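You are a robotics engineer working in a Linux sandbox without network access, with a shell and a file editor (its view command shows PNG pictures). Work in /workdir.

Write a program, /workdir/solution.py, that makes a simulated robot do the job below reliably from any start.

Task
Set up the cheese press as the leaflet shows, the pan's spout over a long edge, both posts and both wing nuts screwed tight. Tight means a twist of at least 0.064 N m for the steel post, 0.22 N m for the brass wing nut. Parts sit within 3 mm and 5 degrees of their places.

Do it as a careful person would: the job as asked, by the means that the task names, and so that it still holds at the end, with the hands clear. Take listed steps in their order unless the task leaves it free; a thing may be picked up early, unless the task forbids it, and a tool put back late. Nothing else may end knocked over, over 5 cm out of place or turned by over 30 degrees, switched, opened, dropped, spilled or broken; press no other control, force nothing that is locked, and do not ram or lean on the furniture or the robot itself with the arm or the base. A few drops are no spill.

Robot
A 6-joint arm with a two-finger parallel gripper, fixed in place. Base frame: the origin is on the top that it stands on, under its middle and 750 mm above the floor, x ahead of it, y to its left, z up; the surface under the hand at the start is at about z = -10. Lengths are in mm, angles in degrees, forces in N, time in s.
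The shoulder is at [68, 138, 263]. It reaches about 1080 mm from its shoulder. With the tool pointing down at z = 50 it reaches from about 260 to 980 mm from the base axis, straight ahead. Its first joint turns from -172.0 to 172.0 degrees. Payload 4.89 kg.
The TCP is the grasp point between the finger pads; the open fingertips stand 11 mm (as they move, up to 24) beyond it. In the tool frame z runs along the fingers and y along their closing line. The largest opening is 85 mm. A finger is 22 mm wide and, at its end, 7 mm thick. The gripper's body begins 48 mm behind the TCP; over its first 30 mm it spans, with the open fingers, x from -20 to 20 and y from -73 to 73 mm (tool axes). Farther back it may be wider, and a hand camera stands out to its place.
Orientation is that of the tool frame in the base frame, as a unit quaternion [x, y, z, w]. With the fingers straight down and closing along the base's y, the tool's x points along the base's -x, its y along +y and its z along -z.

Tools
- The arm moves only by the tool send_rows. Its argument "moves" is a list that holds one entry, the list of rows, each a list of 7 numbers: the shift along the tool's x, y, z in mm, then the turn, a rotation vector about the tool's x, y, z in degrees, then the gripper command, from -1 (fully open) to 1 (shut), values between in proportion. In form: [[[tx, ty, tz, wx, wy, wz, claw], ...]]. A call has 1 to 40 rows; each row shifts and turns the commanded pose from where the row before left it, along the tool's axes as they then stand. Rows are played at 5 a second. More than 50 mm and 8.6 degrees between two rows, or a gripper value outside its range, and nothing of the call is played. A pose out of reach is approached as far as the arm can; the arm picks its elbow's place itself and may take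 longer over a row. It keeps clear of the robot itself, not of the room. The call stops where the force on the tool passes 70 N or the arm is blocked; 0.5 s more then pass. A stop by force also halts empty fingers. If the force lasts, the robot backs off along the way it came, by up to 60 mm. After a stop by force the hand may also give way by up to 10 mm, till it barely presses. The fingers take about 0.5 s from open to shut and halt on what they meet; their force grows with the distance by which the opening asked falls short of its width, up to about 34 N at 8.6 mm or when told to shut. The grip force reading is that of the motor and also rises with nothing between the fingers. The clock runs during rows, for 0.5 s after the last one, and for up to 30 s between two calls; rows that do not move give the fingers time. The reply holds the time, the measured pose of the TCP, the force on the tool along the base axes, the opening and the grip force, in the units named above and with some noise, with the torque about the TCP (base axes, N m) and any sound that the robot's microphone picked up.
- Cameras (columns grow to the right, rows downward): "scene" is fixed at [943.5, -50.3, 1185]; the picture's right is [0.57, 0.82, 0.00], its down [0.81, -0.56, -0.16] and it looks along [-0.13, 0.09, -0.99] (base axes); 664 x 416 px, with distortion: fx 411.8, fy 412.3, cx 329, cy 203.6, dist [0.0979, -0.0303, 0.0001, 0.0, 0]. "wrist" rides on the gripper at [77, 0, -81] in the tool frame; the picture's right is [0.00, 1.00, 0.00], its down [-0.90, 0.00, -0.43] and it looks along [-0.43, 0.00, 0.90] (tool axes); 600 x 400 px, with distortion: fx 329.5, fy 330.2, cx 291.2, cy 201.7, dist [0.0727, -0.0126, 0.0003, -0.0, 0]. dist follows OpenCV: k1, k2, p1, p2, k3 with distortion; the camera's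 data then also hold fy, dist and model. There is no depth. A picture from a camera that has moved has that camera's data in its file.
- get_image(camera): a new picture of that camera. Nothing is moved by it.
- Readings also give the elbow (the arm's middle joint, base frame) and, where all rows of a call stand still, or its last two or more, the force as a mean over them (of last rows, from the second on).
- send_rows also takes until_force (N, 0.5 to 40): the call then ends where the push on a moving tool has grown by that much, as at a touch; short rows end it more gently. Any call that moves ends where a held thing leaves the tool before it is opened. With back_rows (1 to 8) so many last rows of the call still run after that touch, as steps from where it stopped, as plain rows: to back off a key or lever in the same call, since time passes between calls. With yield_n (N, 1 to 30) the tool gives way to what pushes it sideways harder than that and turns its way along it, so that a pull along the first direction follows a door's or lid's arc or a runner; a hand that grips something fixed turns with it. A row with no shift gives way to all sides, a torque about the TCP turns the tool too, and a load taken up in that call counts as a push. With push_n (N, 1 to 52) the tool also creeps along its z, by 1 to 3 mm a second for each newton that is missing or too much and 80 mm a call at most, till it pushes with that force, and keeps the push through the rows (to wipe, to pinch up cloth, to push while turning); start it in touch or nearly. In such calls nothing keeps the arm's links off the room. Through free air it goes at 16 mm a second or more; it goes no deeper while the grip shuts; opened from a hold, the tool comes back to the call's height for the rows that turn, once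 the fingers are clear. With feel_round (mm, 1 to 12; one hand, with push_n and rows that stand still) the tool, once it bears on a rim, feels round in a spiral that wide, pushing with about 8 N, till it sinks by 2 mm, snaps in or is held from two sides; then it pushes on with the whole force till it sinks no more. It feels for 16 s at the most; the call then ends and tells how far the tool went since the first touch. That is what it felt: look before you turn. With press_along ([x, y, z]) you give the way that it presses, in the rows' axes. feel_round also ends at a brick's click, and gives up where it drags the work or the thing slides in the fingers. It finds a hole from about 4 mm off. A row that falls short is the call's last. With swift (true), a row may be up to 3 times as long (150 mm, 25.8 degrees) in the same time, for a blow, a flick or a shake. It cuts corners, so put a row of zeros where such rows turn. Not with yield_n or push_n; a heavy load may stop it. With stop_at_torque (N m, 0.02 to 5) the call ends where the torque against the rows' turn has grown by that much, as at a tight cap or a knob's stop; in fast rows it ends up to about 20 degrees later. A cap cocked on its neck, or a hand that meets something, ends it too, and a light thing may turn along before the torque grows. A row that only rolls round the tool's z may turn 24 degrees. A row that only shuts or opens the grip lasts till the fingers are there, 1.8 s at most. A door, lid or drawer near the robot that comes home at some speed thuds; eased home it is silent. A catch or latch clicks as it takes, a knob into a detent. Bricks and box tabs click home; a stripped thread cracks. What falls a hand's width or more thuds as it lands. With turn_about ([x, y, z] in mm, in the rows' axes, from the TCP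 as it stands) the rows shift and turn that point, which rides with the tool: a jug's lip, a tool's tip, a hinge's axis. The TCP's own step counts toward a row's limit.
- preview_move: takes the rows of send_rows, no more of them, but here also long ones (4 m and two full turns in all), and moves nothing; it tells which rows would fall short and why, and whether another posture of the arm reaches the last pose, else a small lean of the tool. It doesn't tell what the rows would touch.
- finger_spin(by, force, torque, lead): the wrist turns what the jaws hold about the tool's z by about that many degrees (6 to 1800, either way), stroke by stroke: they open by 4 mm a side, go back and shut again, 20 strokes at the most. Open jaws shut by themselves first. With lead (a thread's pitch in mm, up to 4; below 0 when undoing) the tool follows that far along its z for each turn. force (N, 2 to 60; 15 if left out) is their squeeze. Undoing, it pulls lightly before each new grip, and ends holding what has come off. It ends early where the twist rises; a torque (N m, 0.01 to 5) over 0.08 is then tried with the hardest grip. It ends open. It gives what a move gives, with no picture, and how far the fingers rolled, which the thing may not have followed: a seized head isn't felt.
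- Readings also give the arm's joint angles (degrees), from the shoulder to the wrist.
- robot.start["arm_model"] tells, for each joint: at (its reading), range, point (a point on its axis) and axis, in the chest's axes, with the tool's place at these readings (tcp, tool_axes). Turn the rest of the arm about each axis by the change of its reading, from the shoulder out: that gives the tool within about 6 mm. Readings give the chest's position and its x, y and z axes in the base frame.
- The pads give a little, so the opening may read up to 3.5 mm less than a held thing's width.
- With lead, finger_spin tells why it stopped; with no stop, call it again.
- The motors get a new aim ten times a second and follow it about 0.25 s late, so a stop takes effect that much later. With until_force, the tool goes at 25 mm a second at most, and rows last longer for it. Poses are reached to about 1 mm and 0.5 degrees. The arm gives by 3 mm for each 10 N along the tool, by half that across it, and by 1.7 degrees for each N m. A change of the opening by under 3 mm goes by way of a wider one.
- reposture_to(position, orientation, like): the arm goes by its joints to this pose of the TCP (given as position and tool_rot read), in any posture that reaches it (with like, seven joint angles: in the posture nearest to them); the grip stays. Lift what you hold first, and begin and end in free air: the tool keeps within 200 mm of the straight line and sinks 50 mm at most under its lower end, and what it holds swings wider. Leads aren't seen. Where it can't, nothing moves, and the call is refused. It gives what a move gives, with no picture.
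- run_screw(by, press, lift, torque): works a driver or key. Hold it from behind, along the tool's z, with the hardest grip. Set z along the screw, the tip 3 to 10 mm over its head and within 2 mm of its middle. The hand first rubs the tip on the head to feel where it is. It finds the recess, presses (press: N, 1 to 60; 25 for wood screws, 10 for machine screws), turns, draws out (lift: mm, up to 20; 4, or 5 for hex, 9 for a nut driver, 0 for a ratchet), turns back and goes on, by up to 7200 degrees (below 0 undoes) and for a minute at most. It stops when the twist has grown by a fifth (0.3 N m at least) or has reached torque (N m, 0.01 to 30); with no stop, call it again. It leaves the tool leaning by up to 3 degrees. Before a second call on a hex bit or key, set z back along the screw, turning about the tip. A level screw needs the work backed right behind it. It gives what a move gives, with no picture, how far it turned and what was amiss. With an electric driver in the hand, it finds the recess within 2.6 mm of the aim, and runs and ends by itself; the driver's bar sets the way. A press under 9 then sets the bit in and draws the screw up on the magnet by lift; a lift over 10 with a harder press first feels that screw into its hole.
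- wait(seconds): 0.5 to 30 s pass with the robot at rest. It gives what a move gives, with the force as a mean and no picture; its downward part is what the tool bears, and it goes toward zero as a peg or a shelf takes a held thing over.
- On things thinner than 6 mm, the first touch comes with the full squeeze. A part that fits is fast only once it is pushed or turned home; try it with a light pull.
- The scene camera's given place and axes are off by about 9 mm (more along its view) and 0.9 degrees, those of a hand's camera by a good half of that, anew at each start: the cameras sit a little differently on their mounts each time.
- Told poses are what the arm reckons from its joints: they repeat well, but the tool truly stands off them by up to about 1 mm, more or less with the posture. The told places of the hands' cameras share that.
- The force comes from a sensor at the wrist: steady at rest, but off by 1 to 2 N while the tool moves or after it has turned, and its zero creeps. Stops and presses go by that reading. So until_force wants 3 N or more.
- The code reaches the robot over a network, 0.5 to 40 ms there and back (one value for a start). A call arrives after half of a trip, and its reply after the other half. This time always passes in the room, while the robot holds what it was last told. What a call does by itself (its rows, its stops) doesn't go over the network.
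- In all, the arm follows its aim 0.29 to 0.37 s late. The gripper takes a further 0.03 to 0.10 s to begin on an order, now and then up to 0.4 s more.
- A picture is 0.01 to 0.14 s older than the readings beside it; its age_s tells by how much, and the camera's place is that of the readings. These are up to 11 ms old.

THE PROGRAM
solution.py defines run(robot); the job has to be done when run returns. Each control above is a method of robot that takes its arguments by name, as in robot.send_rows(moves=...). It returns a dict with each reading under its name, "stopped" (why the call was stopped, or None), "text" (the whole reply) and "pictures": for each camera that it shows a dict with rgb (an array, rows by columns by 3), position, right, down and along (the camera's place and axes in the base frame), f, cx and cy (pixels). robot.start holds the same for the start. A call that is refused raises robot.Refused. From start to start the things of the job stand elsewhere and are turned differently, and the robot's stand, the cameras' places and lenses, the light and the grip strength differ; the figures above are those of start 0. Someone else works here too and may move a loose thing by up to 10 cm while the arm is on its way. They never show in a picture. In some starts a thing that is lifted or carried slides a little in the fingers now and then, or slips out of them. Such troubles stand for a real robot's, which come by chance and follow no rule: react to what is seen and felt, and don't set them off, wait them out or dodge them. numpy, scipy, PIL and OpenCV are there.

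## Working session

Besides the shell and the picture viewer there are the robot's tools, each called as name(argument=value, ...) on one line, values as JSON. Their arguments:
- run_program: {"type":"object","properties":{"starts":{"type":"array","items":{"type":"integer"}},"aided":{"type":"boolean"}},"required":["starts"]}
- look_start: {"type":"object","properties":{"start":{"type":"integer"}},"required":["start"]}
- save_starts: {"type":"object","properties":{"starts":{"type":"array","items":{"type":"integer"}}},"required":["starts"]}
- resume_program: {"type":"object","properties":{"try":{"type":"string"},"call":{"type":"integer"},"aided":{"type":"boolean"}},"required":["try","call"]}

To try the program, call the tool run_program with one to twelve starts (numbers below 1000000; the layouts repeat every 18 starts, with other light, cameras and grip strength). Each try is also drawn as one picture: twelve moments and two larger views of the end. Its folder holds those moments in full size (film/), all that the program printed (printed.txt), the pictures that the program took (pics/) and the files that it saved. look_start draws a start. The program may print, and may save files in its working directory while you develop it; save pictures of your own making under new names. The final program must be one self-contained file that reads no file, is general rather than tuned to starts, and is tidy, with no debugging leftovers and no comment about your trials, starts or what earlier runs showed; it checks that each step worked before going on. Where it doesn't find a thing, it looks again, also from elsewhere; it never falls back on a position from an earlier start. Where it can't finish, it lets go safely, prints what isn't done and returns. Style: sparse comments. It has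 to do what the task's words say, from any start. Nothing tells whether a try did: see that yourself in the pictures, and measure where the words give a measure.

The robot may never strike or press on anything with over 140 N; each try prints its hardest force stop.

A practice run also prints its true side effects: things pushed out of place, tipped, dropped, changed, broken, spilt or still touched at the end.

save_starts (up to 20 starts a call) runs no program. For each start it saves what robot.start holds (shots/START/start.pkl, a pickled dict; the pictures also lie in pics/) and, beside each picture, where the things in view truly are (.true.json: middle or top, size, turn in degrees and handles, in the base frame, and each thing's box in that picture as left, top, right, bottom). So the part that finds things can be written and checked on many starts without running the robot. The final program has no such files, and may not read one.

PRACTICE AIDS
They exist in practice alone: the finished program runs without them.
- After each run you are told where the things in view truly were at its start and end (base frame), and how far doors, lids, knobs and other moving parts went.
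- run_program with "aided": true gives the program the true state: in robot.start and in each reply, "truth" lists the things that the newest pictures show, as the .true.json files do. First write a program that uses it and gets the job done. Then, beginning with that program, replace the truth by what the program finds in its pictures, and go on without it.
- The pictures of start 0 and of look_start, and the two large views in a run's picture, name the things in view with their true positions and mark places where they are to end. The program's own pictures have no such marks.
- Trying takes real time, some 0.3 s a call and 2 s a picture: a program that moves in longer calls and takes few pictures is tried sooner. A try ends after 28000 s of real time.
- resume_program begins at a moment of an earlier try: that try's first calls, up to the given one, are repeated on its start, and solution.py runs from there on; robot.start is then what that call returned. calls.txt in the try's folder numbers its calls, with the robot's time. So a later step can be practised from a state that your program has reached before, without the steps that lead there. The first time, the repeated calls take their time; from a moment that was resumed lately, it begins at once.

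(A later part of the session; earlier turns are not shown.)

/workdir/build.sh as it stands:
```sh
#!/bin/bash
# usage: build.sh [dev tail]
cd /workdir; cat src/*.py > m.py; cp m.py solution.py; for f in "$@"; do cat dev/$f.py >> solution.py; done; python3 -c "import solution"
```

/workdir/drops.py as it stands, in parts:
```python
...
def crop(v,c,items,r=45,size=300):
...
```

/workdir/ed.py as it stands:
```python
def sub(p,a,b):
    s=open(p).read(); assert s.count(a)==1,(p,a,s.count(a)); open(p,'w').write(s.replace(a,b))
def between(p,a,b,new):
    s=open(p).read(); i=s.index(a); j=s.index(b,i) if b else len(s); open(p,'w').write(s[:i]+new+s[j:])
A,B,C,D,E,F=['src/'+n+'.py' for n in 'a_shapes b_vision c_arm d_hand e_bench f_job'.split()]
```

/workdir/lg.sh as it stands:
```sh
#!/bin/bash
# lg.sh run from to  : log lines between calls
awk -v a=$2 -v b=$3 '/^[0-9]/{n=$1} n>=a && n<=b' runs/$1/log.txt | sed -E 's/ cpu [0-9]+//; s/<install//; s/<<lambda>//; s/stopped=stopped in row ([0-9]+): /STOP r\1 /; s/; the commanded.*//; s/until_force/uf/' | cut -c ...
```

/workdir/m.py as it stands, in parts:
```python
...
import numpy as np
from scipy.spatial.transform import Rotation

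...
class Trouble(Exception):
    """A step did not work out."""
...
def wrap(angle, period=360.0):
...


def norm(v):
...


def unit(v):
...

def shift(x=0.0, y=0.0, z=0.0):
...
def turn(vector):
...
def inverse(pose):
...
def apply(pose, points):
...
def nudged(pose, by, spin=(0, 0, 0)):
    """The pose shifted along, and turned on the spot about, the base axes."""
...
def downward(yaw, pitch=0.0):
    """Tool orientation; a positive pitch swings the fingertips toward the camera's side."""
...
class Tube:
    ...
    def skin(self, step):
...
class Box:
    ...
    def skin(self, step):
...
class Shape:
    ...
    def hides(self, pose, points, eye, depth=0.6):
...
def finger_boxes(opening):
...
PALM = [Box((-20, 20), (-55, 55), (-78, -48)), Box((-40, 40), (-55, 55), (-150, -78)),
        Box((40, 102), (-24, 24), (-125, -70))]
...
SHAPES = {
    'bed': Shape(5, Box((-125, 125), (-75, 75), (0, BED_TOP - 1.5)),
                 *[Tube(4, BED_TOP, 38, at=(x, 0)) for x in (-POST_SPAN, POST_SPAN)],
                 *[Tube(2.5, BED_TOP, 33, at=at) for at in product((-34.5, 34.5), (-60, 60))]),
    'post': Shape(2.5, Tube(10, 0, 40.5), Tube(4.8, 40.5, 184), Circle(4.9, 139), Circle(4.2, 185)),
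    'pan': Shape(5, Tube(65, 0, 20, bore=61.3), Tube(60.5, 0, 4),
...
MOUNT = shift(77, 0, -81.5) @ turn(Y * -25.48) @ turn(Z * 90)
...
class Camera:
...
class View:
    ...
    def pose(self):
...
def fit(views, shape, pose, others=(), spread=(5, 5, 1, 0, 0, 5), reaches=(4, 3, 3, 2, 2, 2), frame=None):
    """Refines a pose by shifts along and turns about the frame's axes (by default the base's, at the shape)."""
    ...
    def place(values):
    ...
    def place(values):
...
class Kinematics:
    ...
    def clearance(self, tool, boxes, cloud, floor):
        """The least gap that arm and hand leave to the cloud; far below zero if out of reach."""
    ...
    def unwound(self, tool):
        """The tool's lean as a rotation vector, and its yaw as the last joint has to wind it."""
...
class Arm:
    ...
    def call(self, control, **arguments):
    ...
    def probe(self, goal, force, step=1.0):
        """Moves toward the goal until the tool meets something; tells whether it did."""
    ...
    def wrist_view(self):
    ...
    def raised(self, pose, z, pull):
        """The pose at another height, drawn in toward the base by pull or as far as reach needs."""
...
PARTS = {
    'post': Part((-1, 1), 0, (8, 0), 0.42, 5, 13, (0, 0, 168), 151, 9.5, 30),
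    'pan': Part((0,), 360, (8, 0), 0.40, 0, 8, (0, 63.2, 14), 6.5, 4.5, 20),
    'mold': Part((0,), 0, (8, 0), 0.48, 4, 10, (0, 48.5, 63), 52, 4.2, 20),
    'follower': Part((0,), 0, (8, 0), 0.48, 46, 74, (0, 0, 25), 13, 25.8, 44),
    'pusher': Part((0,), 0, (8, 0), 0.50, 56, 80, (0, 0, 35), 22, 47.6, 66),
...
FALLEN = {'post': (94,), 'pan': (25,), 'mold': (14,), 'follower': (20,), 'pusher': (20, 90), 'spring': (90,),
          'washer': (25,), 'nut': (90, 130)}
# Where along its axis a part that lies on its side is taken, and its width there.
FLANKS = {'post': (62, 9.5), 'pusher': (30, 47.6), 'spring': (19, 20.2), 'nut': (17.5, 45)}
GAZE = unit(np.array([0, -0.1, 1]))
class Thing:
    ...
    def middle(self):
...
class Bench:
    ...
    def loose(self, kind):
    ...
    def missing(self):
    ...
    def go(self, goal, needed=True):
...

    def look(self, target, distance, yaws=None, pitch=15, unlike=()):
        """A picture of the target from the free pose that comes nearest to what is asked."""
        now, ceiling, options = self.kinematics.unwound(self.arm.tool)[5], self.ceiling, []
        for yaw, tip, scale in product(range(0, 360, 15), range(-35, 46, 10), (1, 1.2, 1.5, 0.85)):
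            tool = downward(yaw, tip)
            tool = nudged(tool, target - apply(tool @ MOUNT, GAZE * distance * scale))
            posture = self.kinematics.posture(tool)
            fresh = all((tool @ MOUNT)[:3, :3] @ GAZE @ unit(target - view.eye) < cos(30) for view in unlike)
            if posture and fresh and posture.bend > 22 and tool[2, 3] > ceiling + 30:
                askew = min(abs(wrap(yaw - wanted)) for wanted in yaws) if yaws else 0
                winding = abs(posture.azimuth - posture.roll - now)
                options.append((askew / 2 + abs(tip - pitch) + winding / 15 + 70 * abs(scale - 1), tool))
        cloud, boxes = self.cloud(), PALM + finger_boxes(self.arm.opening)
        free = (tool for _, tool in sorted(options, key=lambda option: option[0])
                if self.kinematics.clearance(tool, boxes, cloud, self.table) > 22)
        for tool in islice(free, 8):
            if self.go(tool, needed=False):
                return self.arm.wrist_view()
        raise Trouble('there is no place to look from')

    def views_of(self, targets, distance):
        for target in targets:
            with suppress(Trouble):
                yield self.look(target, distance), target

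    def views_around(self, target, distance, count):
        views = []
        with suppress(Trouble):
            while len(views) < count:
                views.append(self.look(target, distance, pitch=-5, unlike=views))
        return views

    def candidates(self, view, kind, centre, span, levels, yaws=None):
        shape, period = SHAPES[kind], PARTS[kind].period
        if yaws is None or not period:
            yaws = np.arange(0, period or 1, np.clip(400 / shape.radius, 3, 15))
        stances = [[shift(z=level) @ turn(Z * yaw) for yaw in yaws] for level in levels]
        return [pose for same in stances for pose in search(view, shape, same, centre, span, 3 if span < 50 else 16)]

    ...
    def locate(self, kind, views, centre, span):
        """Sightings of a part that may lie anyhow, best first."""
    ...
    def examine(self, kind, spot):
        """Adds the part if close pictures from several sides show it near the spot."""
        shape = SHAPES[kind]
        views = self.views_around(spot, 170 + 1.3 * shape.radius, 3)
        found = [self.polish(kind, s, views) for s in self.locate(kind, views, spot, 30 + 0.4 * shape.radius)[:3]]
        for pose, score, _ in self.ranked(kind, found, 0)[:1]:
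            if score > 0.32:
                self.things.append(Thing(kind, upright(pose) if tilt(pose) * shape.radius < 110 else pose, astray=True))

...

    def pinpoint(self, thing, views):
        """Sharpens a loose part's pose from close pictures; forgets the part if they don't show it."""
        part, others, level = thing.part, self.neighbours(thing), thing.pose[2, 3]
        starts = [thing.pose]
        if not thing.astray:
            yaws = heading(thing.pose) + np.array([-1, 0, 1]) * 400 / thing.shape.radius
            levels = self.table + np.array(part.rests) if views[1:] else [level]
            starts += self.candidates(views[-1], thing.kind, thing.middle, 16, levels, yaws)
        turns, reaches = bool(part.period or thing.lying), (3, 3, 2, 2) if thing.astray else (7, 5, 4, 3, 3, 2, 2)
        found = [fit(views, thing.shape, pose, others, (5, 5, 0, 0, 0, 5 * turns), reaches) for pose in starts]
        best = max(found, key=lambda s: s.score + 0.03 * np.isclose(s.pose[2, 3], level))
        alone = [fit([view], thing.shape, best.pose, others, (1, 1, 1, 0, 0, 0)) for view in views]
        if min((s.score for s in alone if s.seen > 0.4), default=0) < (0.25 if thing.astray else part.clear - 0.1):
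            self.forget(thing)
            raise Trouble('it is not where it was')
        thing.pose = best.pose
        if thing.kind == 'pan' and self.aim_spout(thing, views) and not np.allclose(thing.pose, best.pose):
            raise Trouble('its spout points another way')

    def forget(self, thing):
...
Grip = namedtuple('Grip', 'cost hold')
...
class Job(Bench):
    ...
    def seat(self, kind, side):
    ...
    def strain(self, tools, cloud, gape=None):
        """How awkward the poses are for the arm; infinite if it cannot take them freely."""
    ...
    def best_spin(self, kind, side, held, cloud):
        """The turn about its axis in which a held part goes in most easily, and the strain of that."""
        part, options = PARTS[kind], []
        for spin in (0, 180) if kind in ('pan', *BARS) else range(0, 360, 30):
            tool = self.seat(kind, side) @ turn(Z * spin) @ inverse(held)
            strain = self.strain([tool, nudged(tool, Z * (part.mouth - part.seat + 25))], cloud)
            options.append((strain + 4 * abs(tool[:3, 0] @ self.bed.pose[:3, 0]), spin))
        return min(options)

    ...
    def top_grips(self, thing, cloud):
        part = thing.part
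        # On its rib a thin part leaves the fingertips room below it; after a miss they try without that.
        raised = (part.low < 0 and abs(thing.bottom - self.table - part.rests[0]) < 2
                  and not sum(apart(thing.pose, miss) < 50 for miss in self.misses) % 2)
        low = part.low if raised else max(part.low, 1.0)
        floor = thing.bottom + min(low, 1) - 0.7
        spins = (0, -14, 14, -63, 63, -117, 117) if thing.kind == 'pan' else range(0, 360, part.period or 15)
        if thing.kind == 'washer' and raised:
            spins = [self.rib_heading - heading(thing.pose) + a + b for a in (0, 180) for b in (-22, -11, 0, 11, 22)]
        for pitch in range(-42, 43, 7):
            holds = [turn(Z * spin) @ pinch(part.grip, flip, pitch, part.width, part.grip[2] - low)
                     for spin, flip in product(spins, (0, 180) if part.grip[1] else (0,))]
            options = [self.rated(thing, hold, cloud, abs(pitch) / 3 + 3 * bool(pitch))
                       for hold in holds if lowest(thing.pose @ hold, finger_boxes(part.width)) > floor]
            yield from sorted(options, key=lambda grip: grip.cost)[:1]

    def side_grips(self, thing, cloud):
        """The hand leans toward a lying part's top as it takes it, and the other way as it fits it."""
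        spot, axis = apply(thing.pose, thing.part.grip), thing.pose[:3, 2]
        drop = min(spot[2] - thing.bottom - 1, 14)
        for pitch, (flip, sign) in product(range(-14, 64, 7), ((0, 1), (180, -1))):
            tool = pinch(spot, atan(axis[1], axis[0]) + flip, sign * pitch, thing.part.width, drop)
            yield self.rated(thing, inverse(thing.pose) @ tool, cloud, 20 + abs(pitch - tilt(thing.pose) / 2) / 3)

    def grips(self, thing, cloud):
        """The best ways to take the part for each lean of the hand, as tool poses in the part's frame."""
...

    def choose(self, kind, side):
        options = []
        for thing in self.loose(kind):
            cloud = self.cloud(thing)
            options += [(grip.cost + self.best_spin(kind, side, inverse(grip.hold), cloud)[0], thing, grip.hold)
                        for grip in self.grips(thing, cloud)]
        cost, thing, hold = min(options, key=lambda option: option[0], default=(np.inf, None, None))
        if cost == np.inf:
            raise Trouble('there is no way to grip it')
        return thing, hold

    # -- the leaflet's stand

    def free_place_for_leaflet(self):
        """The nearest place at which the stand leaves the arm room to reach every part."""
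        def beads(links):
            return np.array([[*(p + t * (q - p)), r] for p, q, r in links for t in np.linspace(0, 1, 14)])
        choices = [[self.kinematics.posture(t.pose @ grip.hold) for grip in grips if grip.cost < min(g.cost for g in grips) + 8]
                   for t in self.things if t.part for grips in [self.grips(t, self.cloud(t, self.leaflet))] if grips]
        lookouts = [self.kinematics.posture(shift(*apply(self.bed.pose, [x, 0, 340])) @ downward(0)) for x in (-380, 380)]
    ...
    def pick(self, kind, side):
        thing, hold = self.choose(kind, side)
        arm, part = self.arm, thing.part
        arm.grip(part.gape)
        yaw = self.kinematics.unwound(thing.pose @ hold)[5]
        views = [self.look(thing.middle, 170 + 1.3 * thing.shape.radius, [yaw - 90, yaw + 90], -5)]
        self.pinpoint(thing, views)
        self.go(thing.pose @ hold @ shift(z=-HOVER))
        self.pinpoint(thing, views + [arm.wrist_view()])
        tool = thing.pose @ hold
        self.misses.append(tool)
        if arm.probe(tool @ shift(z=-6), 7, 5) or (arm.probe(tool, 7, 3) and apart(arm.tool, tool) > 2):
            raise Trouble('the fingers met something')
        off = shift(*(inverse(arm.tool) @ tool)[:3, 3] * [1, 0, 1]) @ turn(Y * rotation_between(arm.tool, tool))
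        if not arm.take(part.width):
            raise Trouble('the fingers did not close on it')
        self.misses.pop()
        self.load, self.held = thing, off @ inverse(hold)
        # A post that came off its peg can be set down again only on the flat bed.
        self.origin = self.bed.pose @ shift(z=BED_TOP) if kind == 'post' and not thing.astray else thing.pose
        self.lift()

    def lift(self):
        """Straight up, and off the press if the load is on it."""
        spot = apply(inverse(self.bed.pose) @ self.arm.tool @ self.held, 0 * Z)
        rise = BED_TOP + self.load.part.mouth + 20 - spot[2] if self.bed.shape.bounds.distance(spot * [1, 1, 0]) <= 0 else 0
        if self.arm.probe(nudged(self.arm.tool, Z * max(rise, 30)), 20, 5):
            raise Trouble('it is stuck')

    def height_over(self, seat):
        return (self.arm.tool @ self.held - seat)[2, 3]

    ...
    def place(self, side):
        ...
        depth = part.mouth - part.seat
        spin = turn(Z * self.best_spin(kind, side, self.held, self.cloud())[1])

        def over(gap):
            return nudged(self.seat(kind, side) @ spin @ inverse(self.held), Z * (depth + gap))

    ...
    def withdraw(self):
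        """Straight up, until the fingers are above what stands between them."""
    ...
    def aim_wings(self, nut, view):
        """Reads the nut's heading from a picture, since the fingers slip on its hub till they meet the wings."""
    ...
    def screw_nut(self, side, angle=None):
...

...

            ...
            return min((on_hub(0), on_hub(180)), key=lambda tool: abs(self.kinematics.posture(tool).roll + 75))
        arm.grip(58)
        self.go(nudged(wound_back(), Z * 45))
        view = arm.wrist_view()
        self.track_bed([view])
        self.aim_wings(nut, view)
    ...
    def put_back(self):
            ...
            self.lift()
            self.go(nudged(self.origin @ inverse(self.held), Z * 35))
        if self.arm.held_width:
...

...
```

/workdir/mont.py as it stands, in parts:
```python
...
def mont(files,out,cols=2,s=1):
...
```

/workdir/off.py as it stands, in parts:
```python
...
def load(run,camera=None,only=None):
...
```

View /workdir/v/a.png

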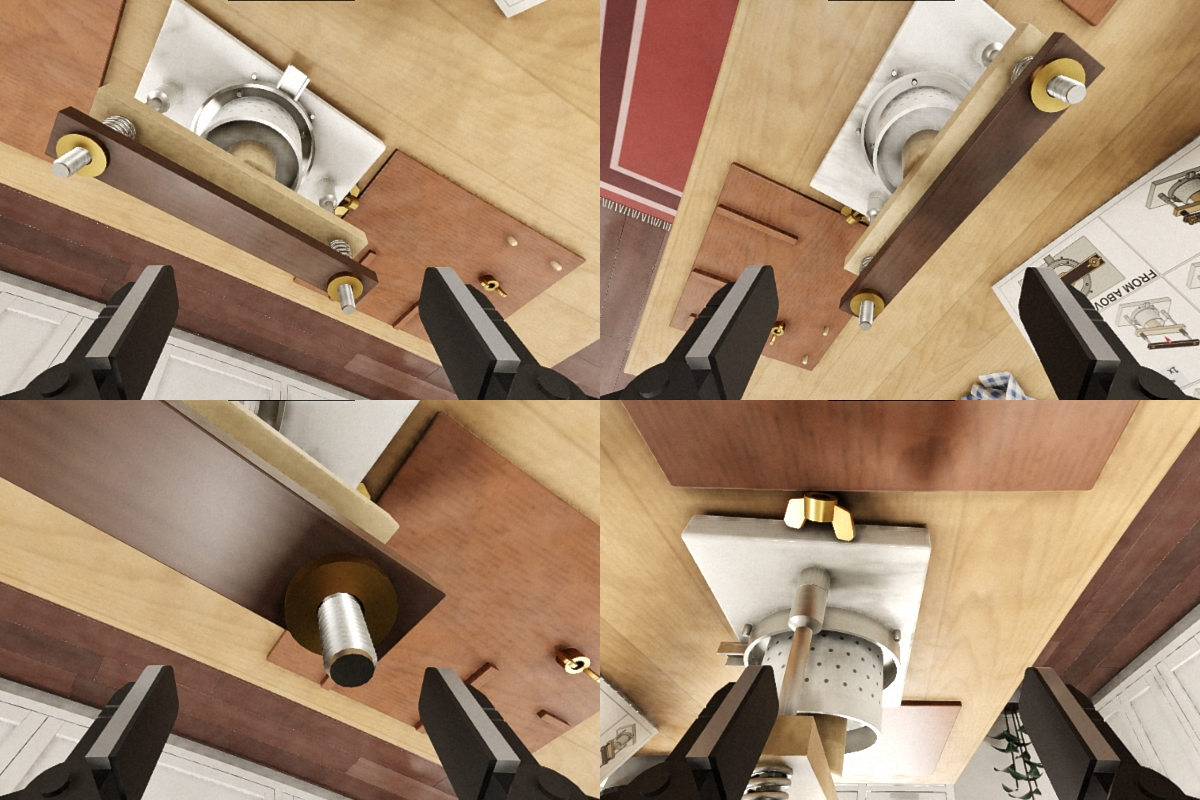

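```bash
cd /workdir && grep "## polish" runs/017_start1/log.txt | tail -3 | cut -c1-100; ./lg.sh 017_start7 586 592 170; ./lg.sh 017_start27 790 802 170 | cut -c1-175;  grep -h "aim_wings\|inspect nut" runs/017_start{27,7}/log.txt | cut -c1-130
```

```text
  ## polish nut 0.27/1.00 t6 e280 T69 cpu 677
  ## polish nut 0.28/1.00 t124 e290 T69 cpu 678
  ## polish nut 0.32/1.00 t76 e277 T69 cpu 682
586 PIC wrist look<inspect
  ## track_bed False 0.60/0.52 d [-0.1  0.9] 0.02 ERR [-0.8 -0.6 -0.4] yaw -0.5 tilt 0
  ## inspect washer 0.72/0.86 off [-0.1 -0.   0.1] ERR [-0.5 -0.4 -0.4] yaw -48.7 tilt 0 True 
  ## choose washer 1 at [1030.   300.7   14.6] lean 35 [  5.7  31.9 -23.8]
587 1328.3 grip<pick<_dropping_pick [561.4 14.4 305.0] F [1.42 -1.97 0.09] tz 0.03 o 42.0 j6 -14.3 
588 1333.8 follow<go<look [992.2 322.1 103.3] F [0.7 -1.0 0.5] tz 0.04 o 42.0 j6 41.4 
589 PIC wrist look<pick<_dropping_pick
  ## pinpoint washer 0.77/1.00 [1029.   302.3   14.6] ERR [-3.   0.3 -0.4] yaw -45.0 tilt 0
590 1338.0 follow<go<pick [997.5 280.9 81.0] F [2.7 -5.0 1.1] tz 0.48 o 42.0 j6 -24.5 
591 PIC wrist pick<_dropping_pick
  ## pinpoint washer 0.35/1.00 [1029.   302.3   14.6] ERR [-3.   0.3 -0.4] yaw -45.0 tilt 0
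  !! fitting the washer: it is not where it was
592 1339.4 follow<withdraw<let_go [997.7 281.1 84.2] F [2.6 -4.8 0.4] tz 0.45 o 42.0 j6 -24.5 
790 1648.9 roll<turn_until<screw_nut stop_at_torque=0.217 [567.3 10.6 217.1] F [1.7 0.8 -1.1] tz 0.19 o 20.0 j6 109.9 
791 1649.9 twist<turn_until<screw_nut seconds=0.5 [567.4 10.6 217.1] F [1.59 1.1 -1.13] tz 0.17 o 20.0 j6 109.9 
792 1650.9 twist<turn_until<screw_nut seconds=0.5 [567.4 10.6 217.1] F [1.49 1.16 -1.11] tz 0.17 o 20.0 j6 109.8 
793 1651.7 roll<turn_until<screw_nut stop_at_torque=1 [567.2 10.7 217.1] F [4.7 0.2 0.1] tz 0.33 o 20.5 j6 110.3 
794 1652.8 twist<turn_until<screw_nut seconds=0.5 [567.2 10.7 217.1] F [4.82 0.26 0.1] tz 0.32 o 20.5 j6 110.3 
795 1653.8 twist<turn_until<screw_nut seconds=0.5 [567.2 10.7 217.1] F [4.81 0.37 0.06] tz 0.32 o 20.5 j6 110.3 
796 1655.4 grip<screw_nut<tighten_nuts [567.3 10.7 217.1] F [0.11 0.05 0.13] tz -0.01 o 57.5 j6 110.5 
797 1657.6 roll<screw_nut<tighten_nuts [566.3 10.6 217.7] F [-1.0 -5.2 4.1] tz 0.15 o 57.5 j6 -69.6 
798 1658.4 roll<idle_twist<screw_nut stop_at_torque=1 [566.4 10.5 217.7] F [0.3 -0.1 0.2] tz 0.0 o 57.5 j6 -69.4 
799 1659.5 twist<idle_twist<screw_nut seconds=0.5 [566.4 10.5 217.7] F [0.12 -0.11 0.08] tz 0.0 o 57.5 j6 -69.4 
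800 1660.5 twist<idle_twist<screw_nut seconds=0.5 [566.4 10.5 217.7] F [0.04 -0.19 0.09] tz 0.01 o 57.5 j6 -69.4 
801 1661.5 grip<screw_nut<tighten_nuts [567.2 9.9 217.9] F [1.37 -1.32 1.02] tz 0.24 o 20.8 j6 -69.4 
  !! tightening the nuts: the fingers did not close on the nut
802 1662.5 grip<let_go<retry [566.5 10.9 217.9] F [0.46 -0.71 0.27] tz 0.0 o 30.8 j6 -69.1 
  ## inspect nut 0.61/0.97 off [-0.5 -0.5  0.6] ERR [0.4 1.2 0.9] yaw 0.4 tilt 0 True  cpu 278
  ## inspect nut 0.58/0.97 off [-0.5 -0.7  0.6] ERR [-0.5  1.4  0.9] yaw 0.2 tilt 0 True  cpu 284
  ## aim_wings 0.72/0.95 was 0.72/0.95 d 0 ERR [0.4 1.2 0.9] yaw -0.0 tilt 0 cpu 284
  ## aim_wings 0.57/0.92 was 0.29/0.90 d -33 ERR [0.4 1.2 0.2] yaw 0.0 tilt 0 cpu 285
  ## aim_wings 0.70/0.95 was 0.70/0.95 d 0 ERR [-0.5  1.4  0.9] yaw 0.1 tilt 0 cpu 286
  ## aim_wings 0.51/0.92 was 0.22/0.90 d -32 ERR [-0.5  0.4  0.2] yaw -0.4 tilt 0 cpu 287
  ## aim_wings 0.57/0.91 was 0.57/0.91 d 0 ERR [-0.5  0.4  0.2] yaw -0.5 tilt 0 cpu 288
  ## aim_wings 0.60/0.89 was 0.25/0.90 d -31 ERR [-0.5  0.4  0.2] yaw -0.7 tilt 0 cpu 289
  ## aim_wings 0.65/0.90 was 0.65/0.90 d 0 ERR [0.4 1.2 0.2] yaw 0.0 tilt 0 cpu 289
  ## aim_wings 0.59/0.92 was 0.59/0.92 d 0 ERR [-0.5  0.4  0.2] yaw -0.5 tilt 0 cpu 290
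  ## aim_wings 0.58/0.90 was 0.28/0.88 d -35 ERR [-0.5  0.4  0. ] yaw -0.7 tilt 0 cpu 291
  ## aim_wings 0.60/0.91 was 0.27/0.89 d -36 ERR [0.4 1.2 0.5] yaw -0.4 tilt 0 cpu 291
  ## aim_wings 0.58/0.91 was 0.30/0.89 d -37 ERR [0.4 0.2 0.3] yaw -0.4 tilt 0 cpu 292
  ## aim_wings 0.59/0.90 was 0.59/0.90 d 0 ERR [-0.5  0.4  0. ] yaw -0.5 tilt 0 cpu 293
  ## aim_wings 0.58/0.89 was 0.22/0.90 d -34 ERR [-0.5  0.4 -0.1] yaw -0.7 tilt 0 cpu 294
  ## inspect nut 0.54/0.91 off [-0.1 -0.7 -9.5] ERR [-0.2  0.4  0.9] yaw -0.3 tilt 0 True  cpu 295
  ## inspect nut 0.49/0.92 off [-0.5 -0.7 -8.6] ERR [ 0.3 -0.   0.9] yaw -0.1 tilt 0 True  cpu 295
  ## inspect nut 0.58/0.96 off [0.1 0.2 0.3] ERR [-0.3 -0.1  0.1] yaw -0.1 tilt 0 True  cpu 301
  ## inspect nut 0.57/0.97 off [-0.   0.1  0.3] ERR [-0.2 -0.7  0.1] yaw -0.5 tilt 0 True  cpu 304
  ## aim_wings 0.64/0.95 was 0.64/0.95 d 0 ERR [-0.3 -0.1  0.1] yaw -0.3 tilt 0 cpu 304
  ## aim_wings 0.52/0.91 was 0.31/0.89 d -19 ERR [-0.3 -0.1 -0.6] yaw -0.0 tilt 0 cpu 305
  ## aim_wings 0.67/0.95 was 0.67/0.95 d 0 ERR [-0.2 -0.7  0.1] yaw -0.2 tilt 0 cpu 306
  ## aim_wings 0.46/0.92 was 0.31/0.92 d -21 ERR [-0.2 -0.7 -0.6] yaw -0.5 tilt 0 cpu 307
  ## aim_wings 0.57/0.89 was 0.57/0.89 d 0 ERR [-0.2 -0.7 -0.6] yaw -1.1 tilt 0 cpu 307
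  ## aim_wings 0.50/0.91 was 0.24/0.92 d -30 ERR [-0.2 -0.7 -0.6] yaw -0.2 tilt 0 cpu 308
  ## aim_wings 0.58/0.90 was 0.58/0.90 d 0 ERR [-0.3 -0.1 -0.6] yaw -0.0 tilt 0 cpu 309
  ## aim_wings 0.50/0.91 was 0.28/0.92 d -30 ERR [-0.3 -0.1 -0.3] yaw -0.5 tilt 0 cpu 310
  ## aim_wings 0.46/0.89 was 0.46/0.89 d 0 ERR [-0.2 -0.7 -0.6] yaw -0.4 tilt 0 cpu 311
  ## aim_wings 0.52/0.91 was 0.24/0.92 d -33 ERR [-0.2 -0.7 -0.7] yaw 0.1 tilt 0 cpu 311
  ## inspect nut 0.52/0.91 off [ 0.1  0.1 -9.3] ERR [-0.1 -0.7  0.1] yaw 0.1 tilt 0 True  cpu 312
  ## inspect nut 0.48/0.90 off [ 0.2  0.5 -8.5] ERR [-0.2  0.1  0.1] yaw 0.1 tilt 0 True  cpu 313
```

```bash
cd /workdir && python3 - <<'EOF'
from drops import *
run='runs/017_start7'
st=pickle.load(open(f'{run}/p0591.pkl','rb'))['state']
vs=load(run,Camera(st['mount']),[589,591])
P=[p for k,p,f in st['things'] if k=='washer' and not f][0]
ims=[]
for v in vs:
    f=fit([v],SHAPES['washer'],P,(),(5,5,0,0,0,0),(7,5,4,3,3,2,2)); print(f.score,f.seen,f.pose[:3,3], v.picture.get('age_s'))
    ims.append(crop(v,P[:3,3],[(SHAPES['washer'],f.pose)],50,300))
print([t['centre'] for t in vs[0].o['truth'] if 'washer' in t['name']])
mont(ims,'v/a.png',2,1)
EOF
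grep -h "pinpoint washer\|measure_bed" runs/017_start{7,12,27,1}/log.txt | cut -c1-130
```

```text
0.7644831545181116 1.0 [1029.03  302.33   14.58] 0.028
0.6901800888946745 1.0 [1029.39  299.85   14.58] 0.03
[[1032.0, 302.0, 18.0], [564.0, 15.0, 188.0]]
7 PIC wrist look<find_leaflet<measure_bed
9 PIC wrist look<measure_bed<assemble
11 PIC wrist look<measure_bed<assemble
13 PIC wrist look<measure_bed<assemble
  ## measure_bed [629.7  83.2  -0.4] ERR [-1.3  0.2 -0.4] yaw -0.0 tilt 0 mount [ 1.9  0.9 -3.4] cpu 14
  ## pinpoint washer 0.73/1.00 [987.5 344.1  14.6] ERR [-1.5  0.1 -0.4] yaw -45.0 tilt 0 cpu 275
  ## pinpoint washer 0.73/1.00 [987.6 343.7  14.6] ERR [-1.4 -0.3 -0.4] yaw -45.0 tilt 0 cpu 276
  ## pinpoint washer 0.77/1.00 [1029.   302.3   14.6] ERR [-3.   0.3 -0.4] yaw -45.0 tilt 0 cpu 279
  ## pinpoint washer 0.35/1.00 [1029.   302.3   14.6] ERR [-3.   0.3 -0.4] yaw -45.0 tilt 0 cpu 279
  ## pinpoint washer 0.92/1.00 [1030.8  301.3   13.8] ERR [-1.2 -0.7 -1.2] yaw 46.3 tilt 0 cpu 296
  ## pinpoint washer 0.92/1.00 [1030.7  301.2   13.8] ERR [-1.3 -0.8 -1.2] yaw 46.3 tilt 0 cpu 296
7 PIC wrist look<find_leaflet<measure_bed
9 PIC wrist look<measure_bed<assemble
11 PIC wrist look<measure_bed<assemble
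13 PIC wrist look<measure_bed<assemble
  ## measure_bed [610.2 105.6  -0.3] ERR [-0.8 -0.4 -0.3] yaw 0.3 tilt 0 mount [ 3.8 -2.8  5.6] cpu 17
  ## pinpoint washer 0.74/1.00 [989.4 342.9  14.7] ERR [ 0.4 -1.1 -0.3] yaw -45.0 tilt 0 cpu 282
  ## pinpoint washer 0.77/1.00 [989.2 342.9  14.7] ERR [ 0.2 -1.1 -0.3] yaw -45.0 tilt 0 cpu 283
  ## pinpoint washer 0.75/1.00 [1031.4  300.6   14.7] ERR [-0.6 -1.4 -0.3] yaw -45.0 tilt 0 cpu 285
  ## pinpoint washer 0.75/1.00 [1031.4  300.5   14.7] ERR [-0.6 -1.5 -0.3] yaw -45.0 tilt 0 cpu 285
  ## pinpoint washer 0.94/1.00 [1030.2  298.9   14.6] ERR [ 0.2 -1.1 -0.4] yaw -22.0 tilt 0 cpu 304
  ## pinpoint washer 0.94/1.00 [1030.2  298.8   14.6] ERR [ 0.2 -1.2 -0.4] yaw -22.0 tilt 0 cpu 305
7 PIC wrist look<find_leaflet<measure_bed
9 PIC wrist look<measure_bed<assemble
11 PIC wrist look<measure_bed<assemble
13 PIC wrist look<measure_bed<assemble
  ## measure_bed [632.8  79.2   0.4] ERR [0.8 1.2 0.4] yaw 0.0 tilt 0 mount [-0.5 -1.1 -8.5] cpu 15
  ## pinpoint washer 0.84/1.00 [989.6 345.2  15.4] ERR [0.6 1.2 0.4] yaw -45.0 tilt 0 cpu 269
  ## pinpoint washer 0.84/1.00 [989.7 345.3  15.4] ERR [0.7 1.3 0.4] yaw -45.0 tilt 0 cpu 270
  ## pinpoint washer 0.80/1.00 [1032.1  303.    15.4] ERR [0.1 1.  0.4] yaw -45.0 tilt 0 cpu 272
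  ## pinpoint washer 0.81/1.00 [1032.2  303.    15.4] ERR [0.2 1.  0.4] yaw -45.0 tilt 0 cpu 272
7 PIC wrist look<find_leaflet<measure_bed
9 PIC wrist look<measure_bed<assemble
11 PIC wrist look<measure_bed<assemble
13 PIC wrist look<measure_bed<assemble
  ## measure_bed [622.5  94.9  -0.3] ERR [ 0.5  0.9 -0.3] yaw 0.0 tilt 0 mount [-2.4  0.7 -0. ] cpu 15
  ## pinpoint washer 0.85/1.00 [990.2 343.7  14.7] ERR [ 1.2 -0.3 -0.3] yaw -45.0 tilt 0 cpu 352
  ## pinpoint washer 0.85/1.00 [990.3 343.9  14.7] ERR [ 1.3 -0.1 -0.3] yaw -45.0 tilt 0 cpu 353
  ## pinpoint washer 0.80/1.00 [1033.   301.6   14.7] ERR [ 1.  -0.4 -0.3] yaw -45.0 tilt 0 cpu 355
  ## pinpoint washer 0.80/1.00 [1033.1  301.7   14.7] ERR [ 1.1 -0.3 -0.3] yaw -45.0 tilt 0 cpu 355
```

View /workdir/v/a.png

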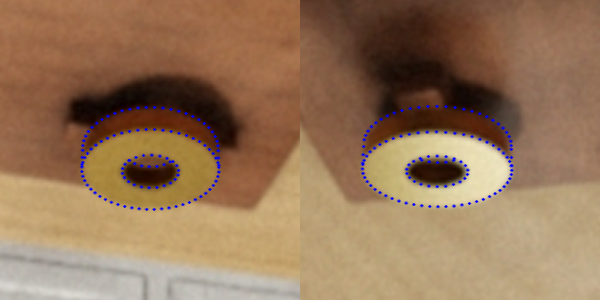

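```bash
cd /workdir && cat > e3.py <<'EOF'
from ed import *
sub(E, "'nut': (90, 130)}", "'nut': (30, 60, 90, 130)}")
between(E, "    def look(self", "    def views_of", '''    def look(self, target, distance, yaws=None, pitch=15, bother=lambda eyes: 0):
        """A picture of the target from the free pose that comes nearest to what is asked."""
        now, ceiling, tools, costs = self.kinematics.unwound(self.arm.tool)[5], self.ceiling, [], []
        for yaw, tip, scale in product(range(0, 360, 15), range(-35, 46, 10), (1, 1.2, 1.5, 0.85)):
            tool = downward(yaw, tip)
            tool = nudged(tool, target - apply(tool @ MOUNT, GAZE * distance * scale))
            posture = self.kinematics.posture(tool)
            if posture and posture.bend > 22 and tool[2, 3] > ceiling + 30:
                askew = min(abs(wrap(yaw - wanted)) for wanted in yaws) if yaws else 0
                winding = abs(posture.azimuth - posture.roll - now)
                tools.append(tool)
                costs.append(askew / 2 + abs(tip - pitch) + winding / 15 + 70 * abs(scale - 1))
        costs = np.add(costs, bother((np.reshape(tools, (-1, 4, 4)) @ MOUNT)[:, :3, 3]))
        cloud, boxes = self.cloud(), PALM + finger_boxes(self.arm.opening)
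        free = (tools[i] for i in np.argsort(costs) if self.kinematics.clearance(tools[i], boxes, cloud, self.table) > 22)
        for tool in islice(free, 8):
            if self.go(tool, needed=False):
                return self.arm.wrist_view()
        raise Trouble('there is no place to look from')

''')
between(E, "    def views_around", "    def candidates", '''    def views_around(self, target, distance, count):
        """Pictures from different sides, with as little as may be in the way."""
        def bother(eyes):
            hidden = [sum(t.shape.hides(t.pose, eyes, target + 12 * way) for t in self.things) > 0 for way in (X, -X, Y, -Y)]
            return 90 * np.mean(hidden, 0) + sum(200 * (1 - 2 * norm(unit(eyes - target) - unit(view.eye - target))).clip(0)
                                                 for view in views)
        views = []
        with suppress(Trouble):
            while len(views) < count:
                views.append(self.look(target, distance, pitch=-5, bother=bother))
        return views

''')
sub(E, "if score > 0.32:", "if score > 0.37:")
between(E, "        for target in targets:\n            views = self.views_around(target, 380", "    def pinpoint", '''        examined = {kind: [] for kind in PARTS}
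        for target in targets:
            views = self.views_around(target, 380, 2) if self.missing() else []
            for kind in self.missing():
                spots = [apply(s.pose, SHAPES[kind].middle) for s in self.locate(kind, views, target, 200) if s.score > 0.24]
                for spot in [spot for spot in spots if all(norm(spot - old) > 15 for old in examined[kind])][:3]:
                    if kind in self.missing():
                        examined[kind].append(spot)
                        self.examine(kind, spot)

''')
sub(E, "others, (1, 1, 1, 0, 0, 0)) for view in views]", "others, (2, 2, 1, 0, 0, 0), (7, 5, 4, 3, 2, 2)) for view in views]")
sub(E, """        if min((s.score for s in alone if s.seen > 0.4), default=0) < (0.25 if thing.astray else part.clear - 0.1):
""", """        score = max(best.score, min((s.score for s in alone if s.seen > 0.4), default=0))
        if score < (0.27 if thing.astray else part.clear - 0.1):
""")

sub(F, "for pitch in range(-42, 43, 7):", "for pitch in range(-42, 64 if thing.astray else 43, 7):")
sub(F, "product(range(-14, 64, 7)", "product(range(-42, 64, 7)")
between(F, "    def choose(self", "    # -- the leaflet", '''    def options(self, thing, side):
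        """The grips, costed up to the seat; one in which the part cannot be fitted still serves to move it."""
        cloud = self.cloud(thing)
        return [Grip(cost + min(self.best_spin(thing.kind, side, inverse(hold), cloud)[0], 500), hold)
                for cost, hold in self.grips(thing, cloud)]

    def choose(self, kind, side):
        options = [(thing, grip) for thing in self.loose(kind) for grip in self.options(thing, side)]
        if not options:
            self.forget(self.loose(kind)[-1])
            raise Trouble('there is no way to grip it')
        thing, grip = min(options, key=lambda option: option[1].cost)
        return thing, grip.hold

    def better_place(self, side):
        """Where to lay the load down so that it can be taken in a better way."""
        was, places = Thing(self.load.kind, self.origin), []
        before_bed = apply(self.bed.pose, 140 * Y) - [*was.middle[:2], was.bottom]
        for way, yaw in product((0 * X, before_bed), range(0, 360, 30)):
            thing = Thing(was.kind, shift(*was.middle + way) @ turn(Z * yaw) @ shift(*-was.middle) @ was.pose, astray=True)
            cost = self.strain([thing.pose @ inverse(self.held)], self.cloud(), thing.part.gape)
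            if cost < np.inf and not self.hemmed_in(thing.pose):
                places += [(cost + grip.cost, thing.pose) for grip in self.options(thing, side)]
        return min(places, key=lambda place: place[0], default=(0, self.origin))[1]

    def hemmed_in(self, pose):
        """How far the things close around the load, at that pose, rise above its underside."""
        body, cloud = apply(pose, self.load.shape.bounds.skin(5)), self.cloud()
        near = KDTree(body[:, :2]).query(cloud[:, :2])[0] < 12
        return np.max(cloud[near, 2] - body[:, 2].min(), initial=0)

''')
sub(A, "from scipy.spatial.transform", "from scipy.spatial import KDTree\nfrom scipy.spatial.transform")
sub(F, """        yaw = self.kinematics.unwound(thing.pose @ hold)[5]
        views = [self.look(thing.middle, 170 + 1.3 * thing.shape.radius, [yaw - 90, yaw + 90], -5)]
        self.pinpoint(thing, views)
""", """        yaw, views = self.kinematics.unwound(thing.pose @ hold)[5], []
        if not thing.astray:
            views.append(self.look(thing.middle, 170 + 1.3 * thing.shape.radius, [yaw - 90, yaw + 90], -5))
            self.pinpoint(thing, views)
""")
between(F, "    def lift(self", "    def height_over", '''    def lift(self):
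        tool = self.arm.tool
        rise = max(30, self.hemmed_in(tool @ self.held) + 20)
        if self.arm.probe(self.arm.raised(tool, tool[2, 3] + rise, 0) if rise > 30 else nudged(tool, Z * rise), 20, 5):
            raise Trouble('it is stuck')

''')
sub(F, """        spin = turn(Z * self.best_spin(kind, side, self.held, self.cloud())[1])
""", """        strain, spin = self.best_spin(kind, side, self.held, self.cloud())
        if strain == np.inf:
            self.origin = self.better_place(side)
            raise Trouble('it has to be taken in another way')
""")
sub(F, "self.seat(kind, side) @ spin @ inverse", "self.seat(kind, side) @ turn(Z * spin) @ inverse")
sub(F, "inverse(self.held), Z * 35))", "inverse(self.held), Z * (self.hemmed_in(self.origin) + 30)))")
sub(F, """            arm.grip(58)
        self.go(nudged(arm.tool, Z * 45))
        self.aim_wings(nut, arm.wrist_view())
""", """            arm.grip(58)
            self.aim_wings(nut, arm.wrist_view())
        self.withdraw()
""")
EOF
python3 e3.py; cat >> dev/dropper.py <<'EOF'
EOF
cat > dev/tipper.py <<'EOF'


_place = Job.place
def _tipping_place(job, side):
    """Lays posts, springs, nuts and the pusher on their sides instead of fitting them, once each."""
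    arm, kind = job.arm, job.load.kind
    if not hasattr(job, 'rng2'):
        job.rng2, job.done2 = np.random.default_rng(int(os.getcwd().split('start')[-1].split('_')[0])), set()
    if kind in FLANKS and (kind, side) not in job.done2 and not job.load.lying:
        job.done2.add((kind, side))
        pose = arm.tool @ job.held
        spot = pose[:3, 3] - unit(pose[:3, 3] * [1, 1, 0]) * (40 if norm(pose[:2, 3]) > 850 else 0)
        cloud = job.cloud()
        for _ in range(60):
            lean_by = {'post': 22, 'spring': 55, 'pusher': 70, 'nut': 75}[kind]
            goal = shift(*spot[:2] + job.rng2.uniform(-30, 30, 2), job.table + {'pusher': 45}.get(kind, 34)) @ turn(Z * job.rng2.uniform(0, 360)) @ turn(Y * lean_by) @ turn(Z * job.rng2.uniform(0, 360)) @ inverse(job.held)
            if job.strain([goal], cloud) < 12 and not job.hemmed_in(goal @ job.held) and abs(goal[2, 1]) < 0.15 and job.go(goal, needed=False):
                arm.grip(85)
                arm.call('wait', seconds=1)
                raise Trouble('TIPPED')
    _place(job, side)


Job.place = _tipping_place
EOF
sed -i 's/for _ in range(60):/for _ in range(600):/' dev/tipper.py; ./build.sh log full tipper; python3 t.py 7
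```

```text
7 leaflet [0. 0.] 0 13 post[l21 b43 r4 g30 c0] pan[l7 b154 r2 g30 c4] spring[l0 b82 r140 g20 c1] washer[l21 b26 r-10 g18 c0] washer[l35 b30 r-23 g26 c1] nut[l7 b35 r-31 g30 c0] 32
```

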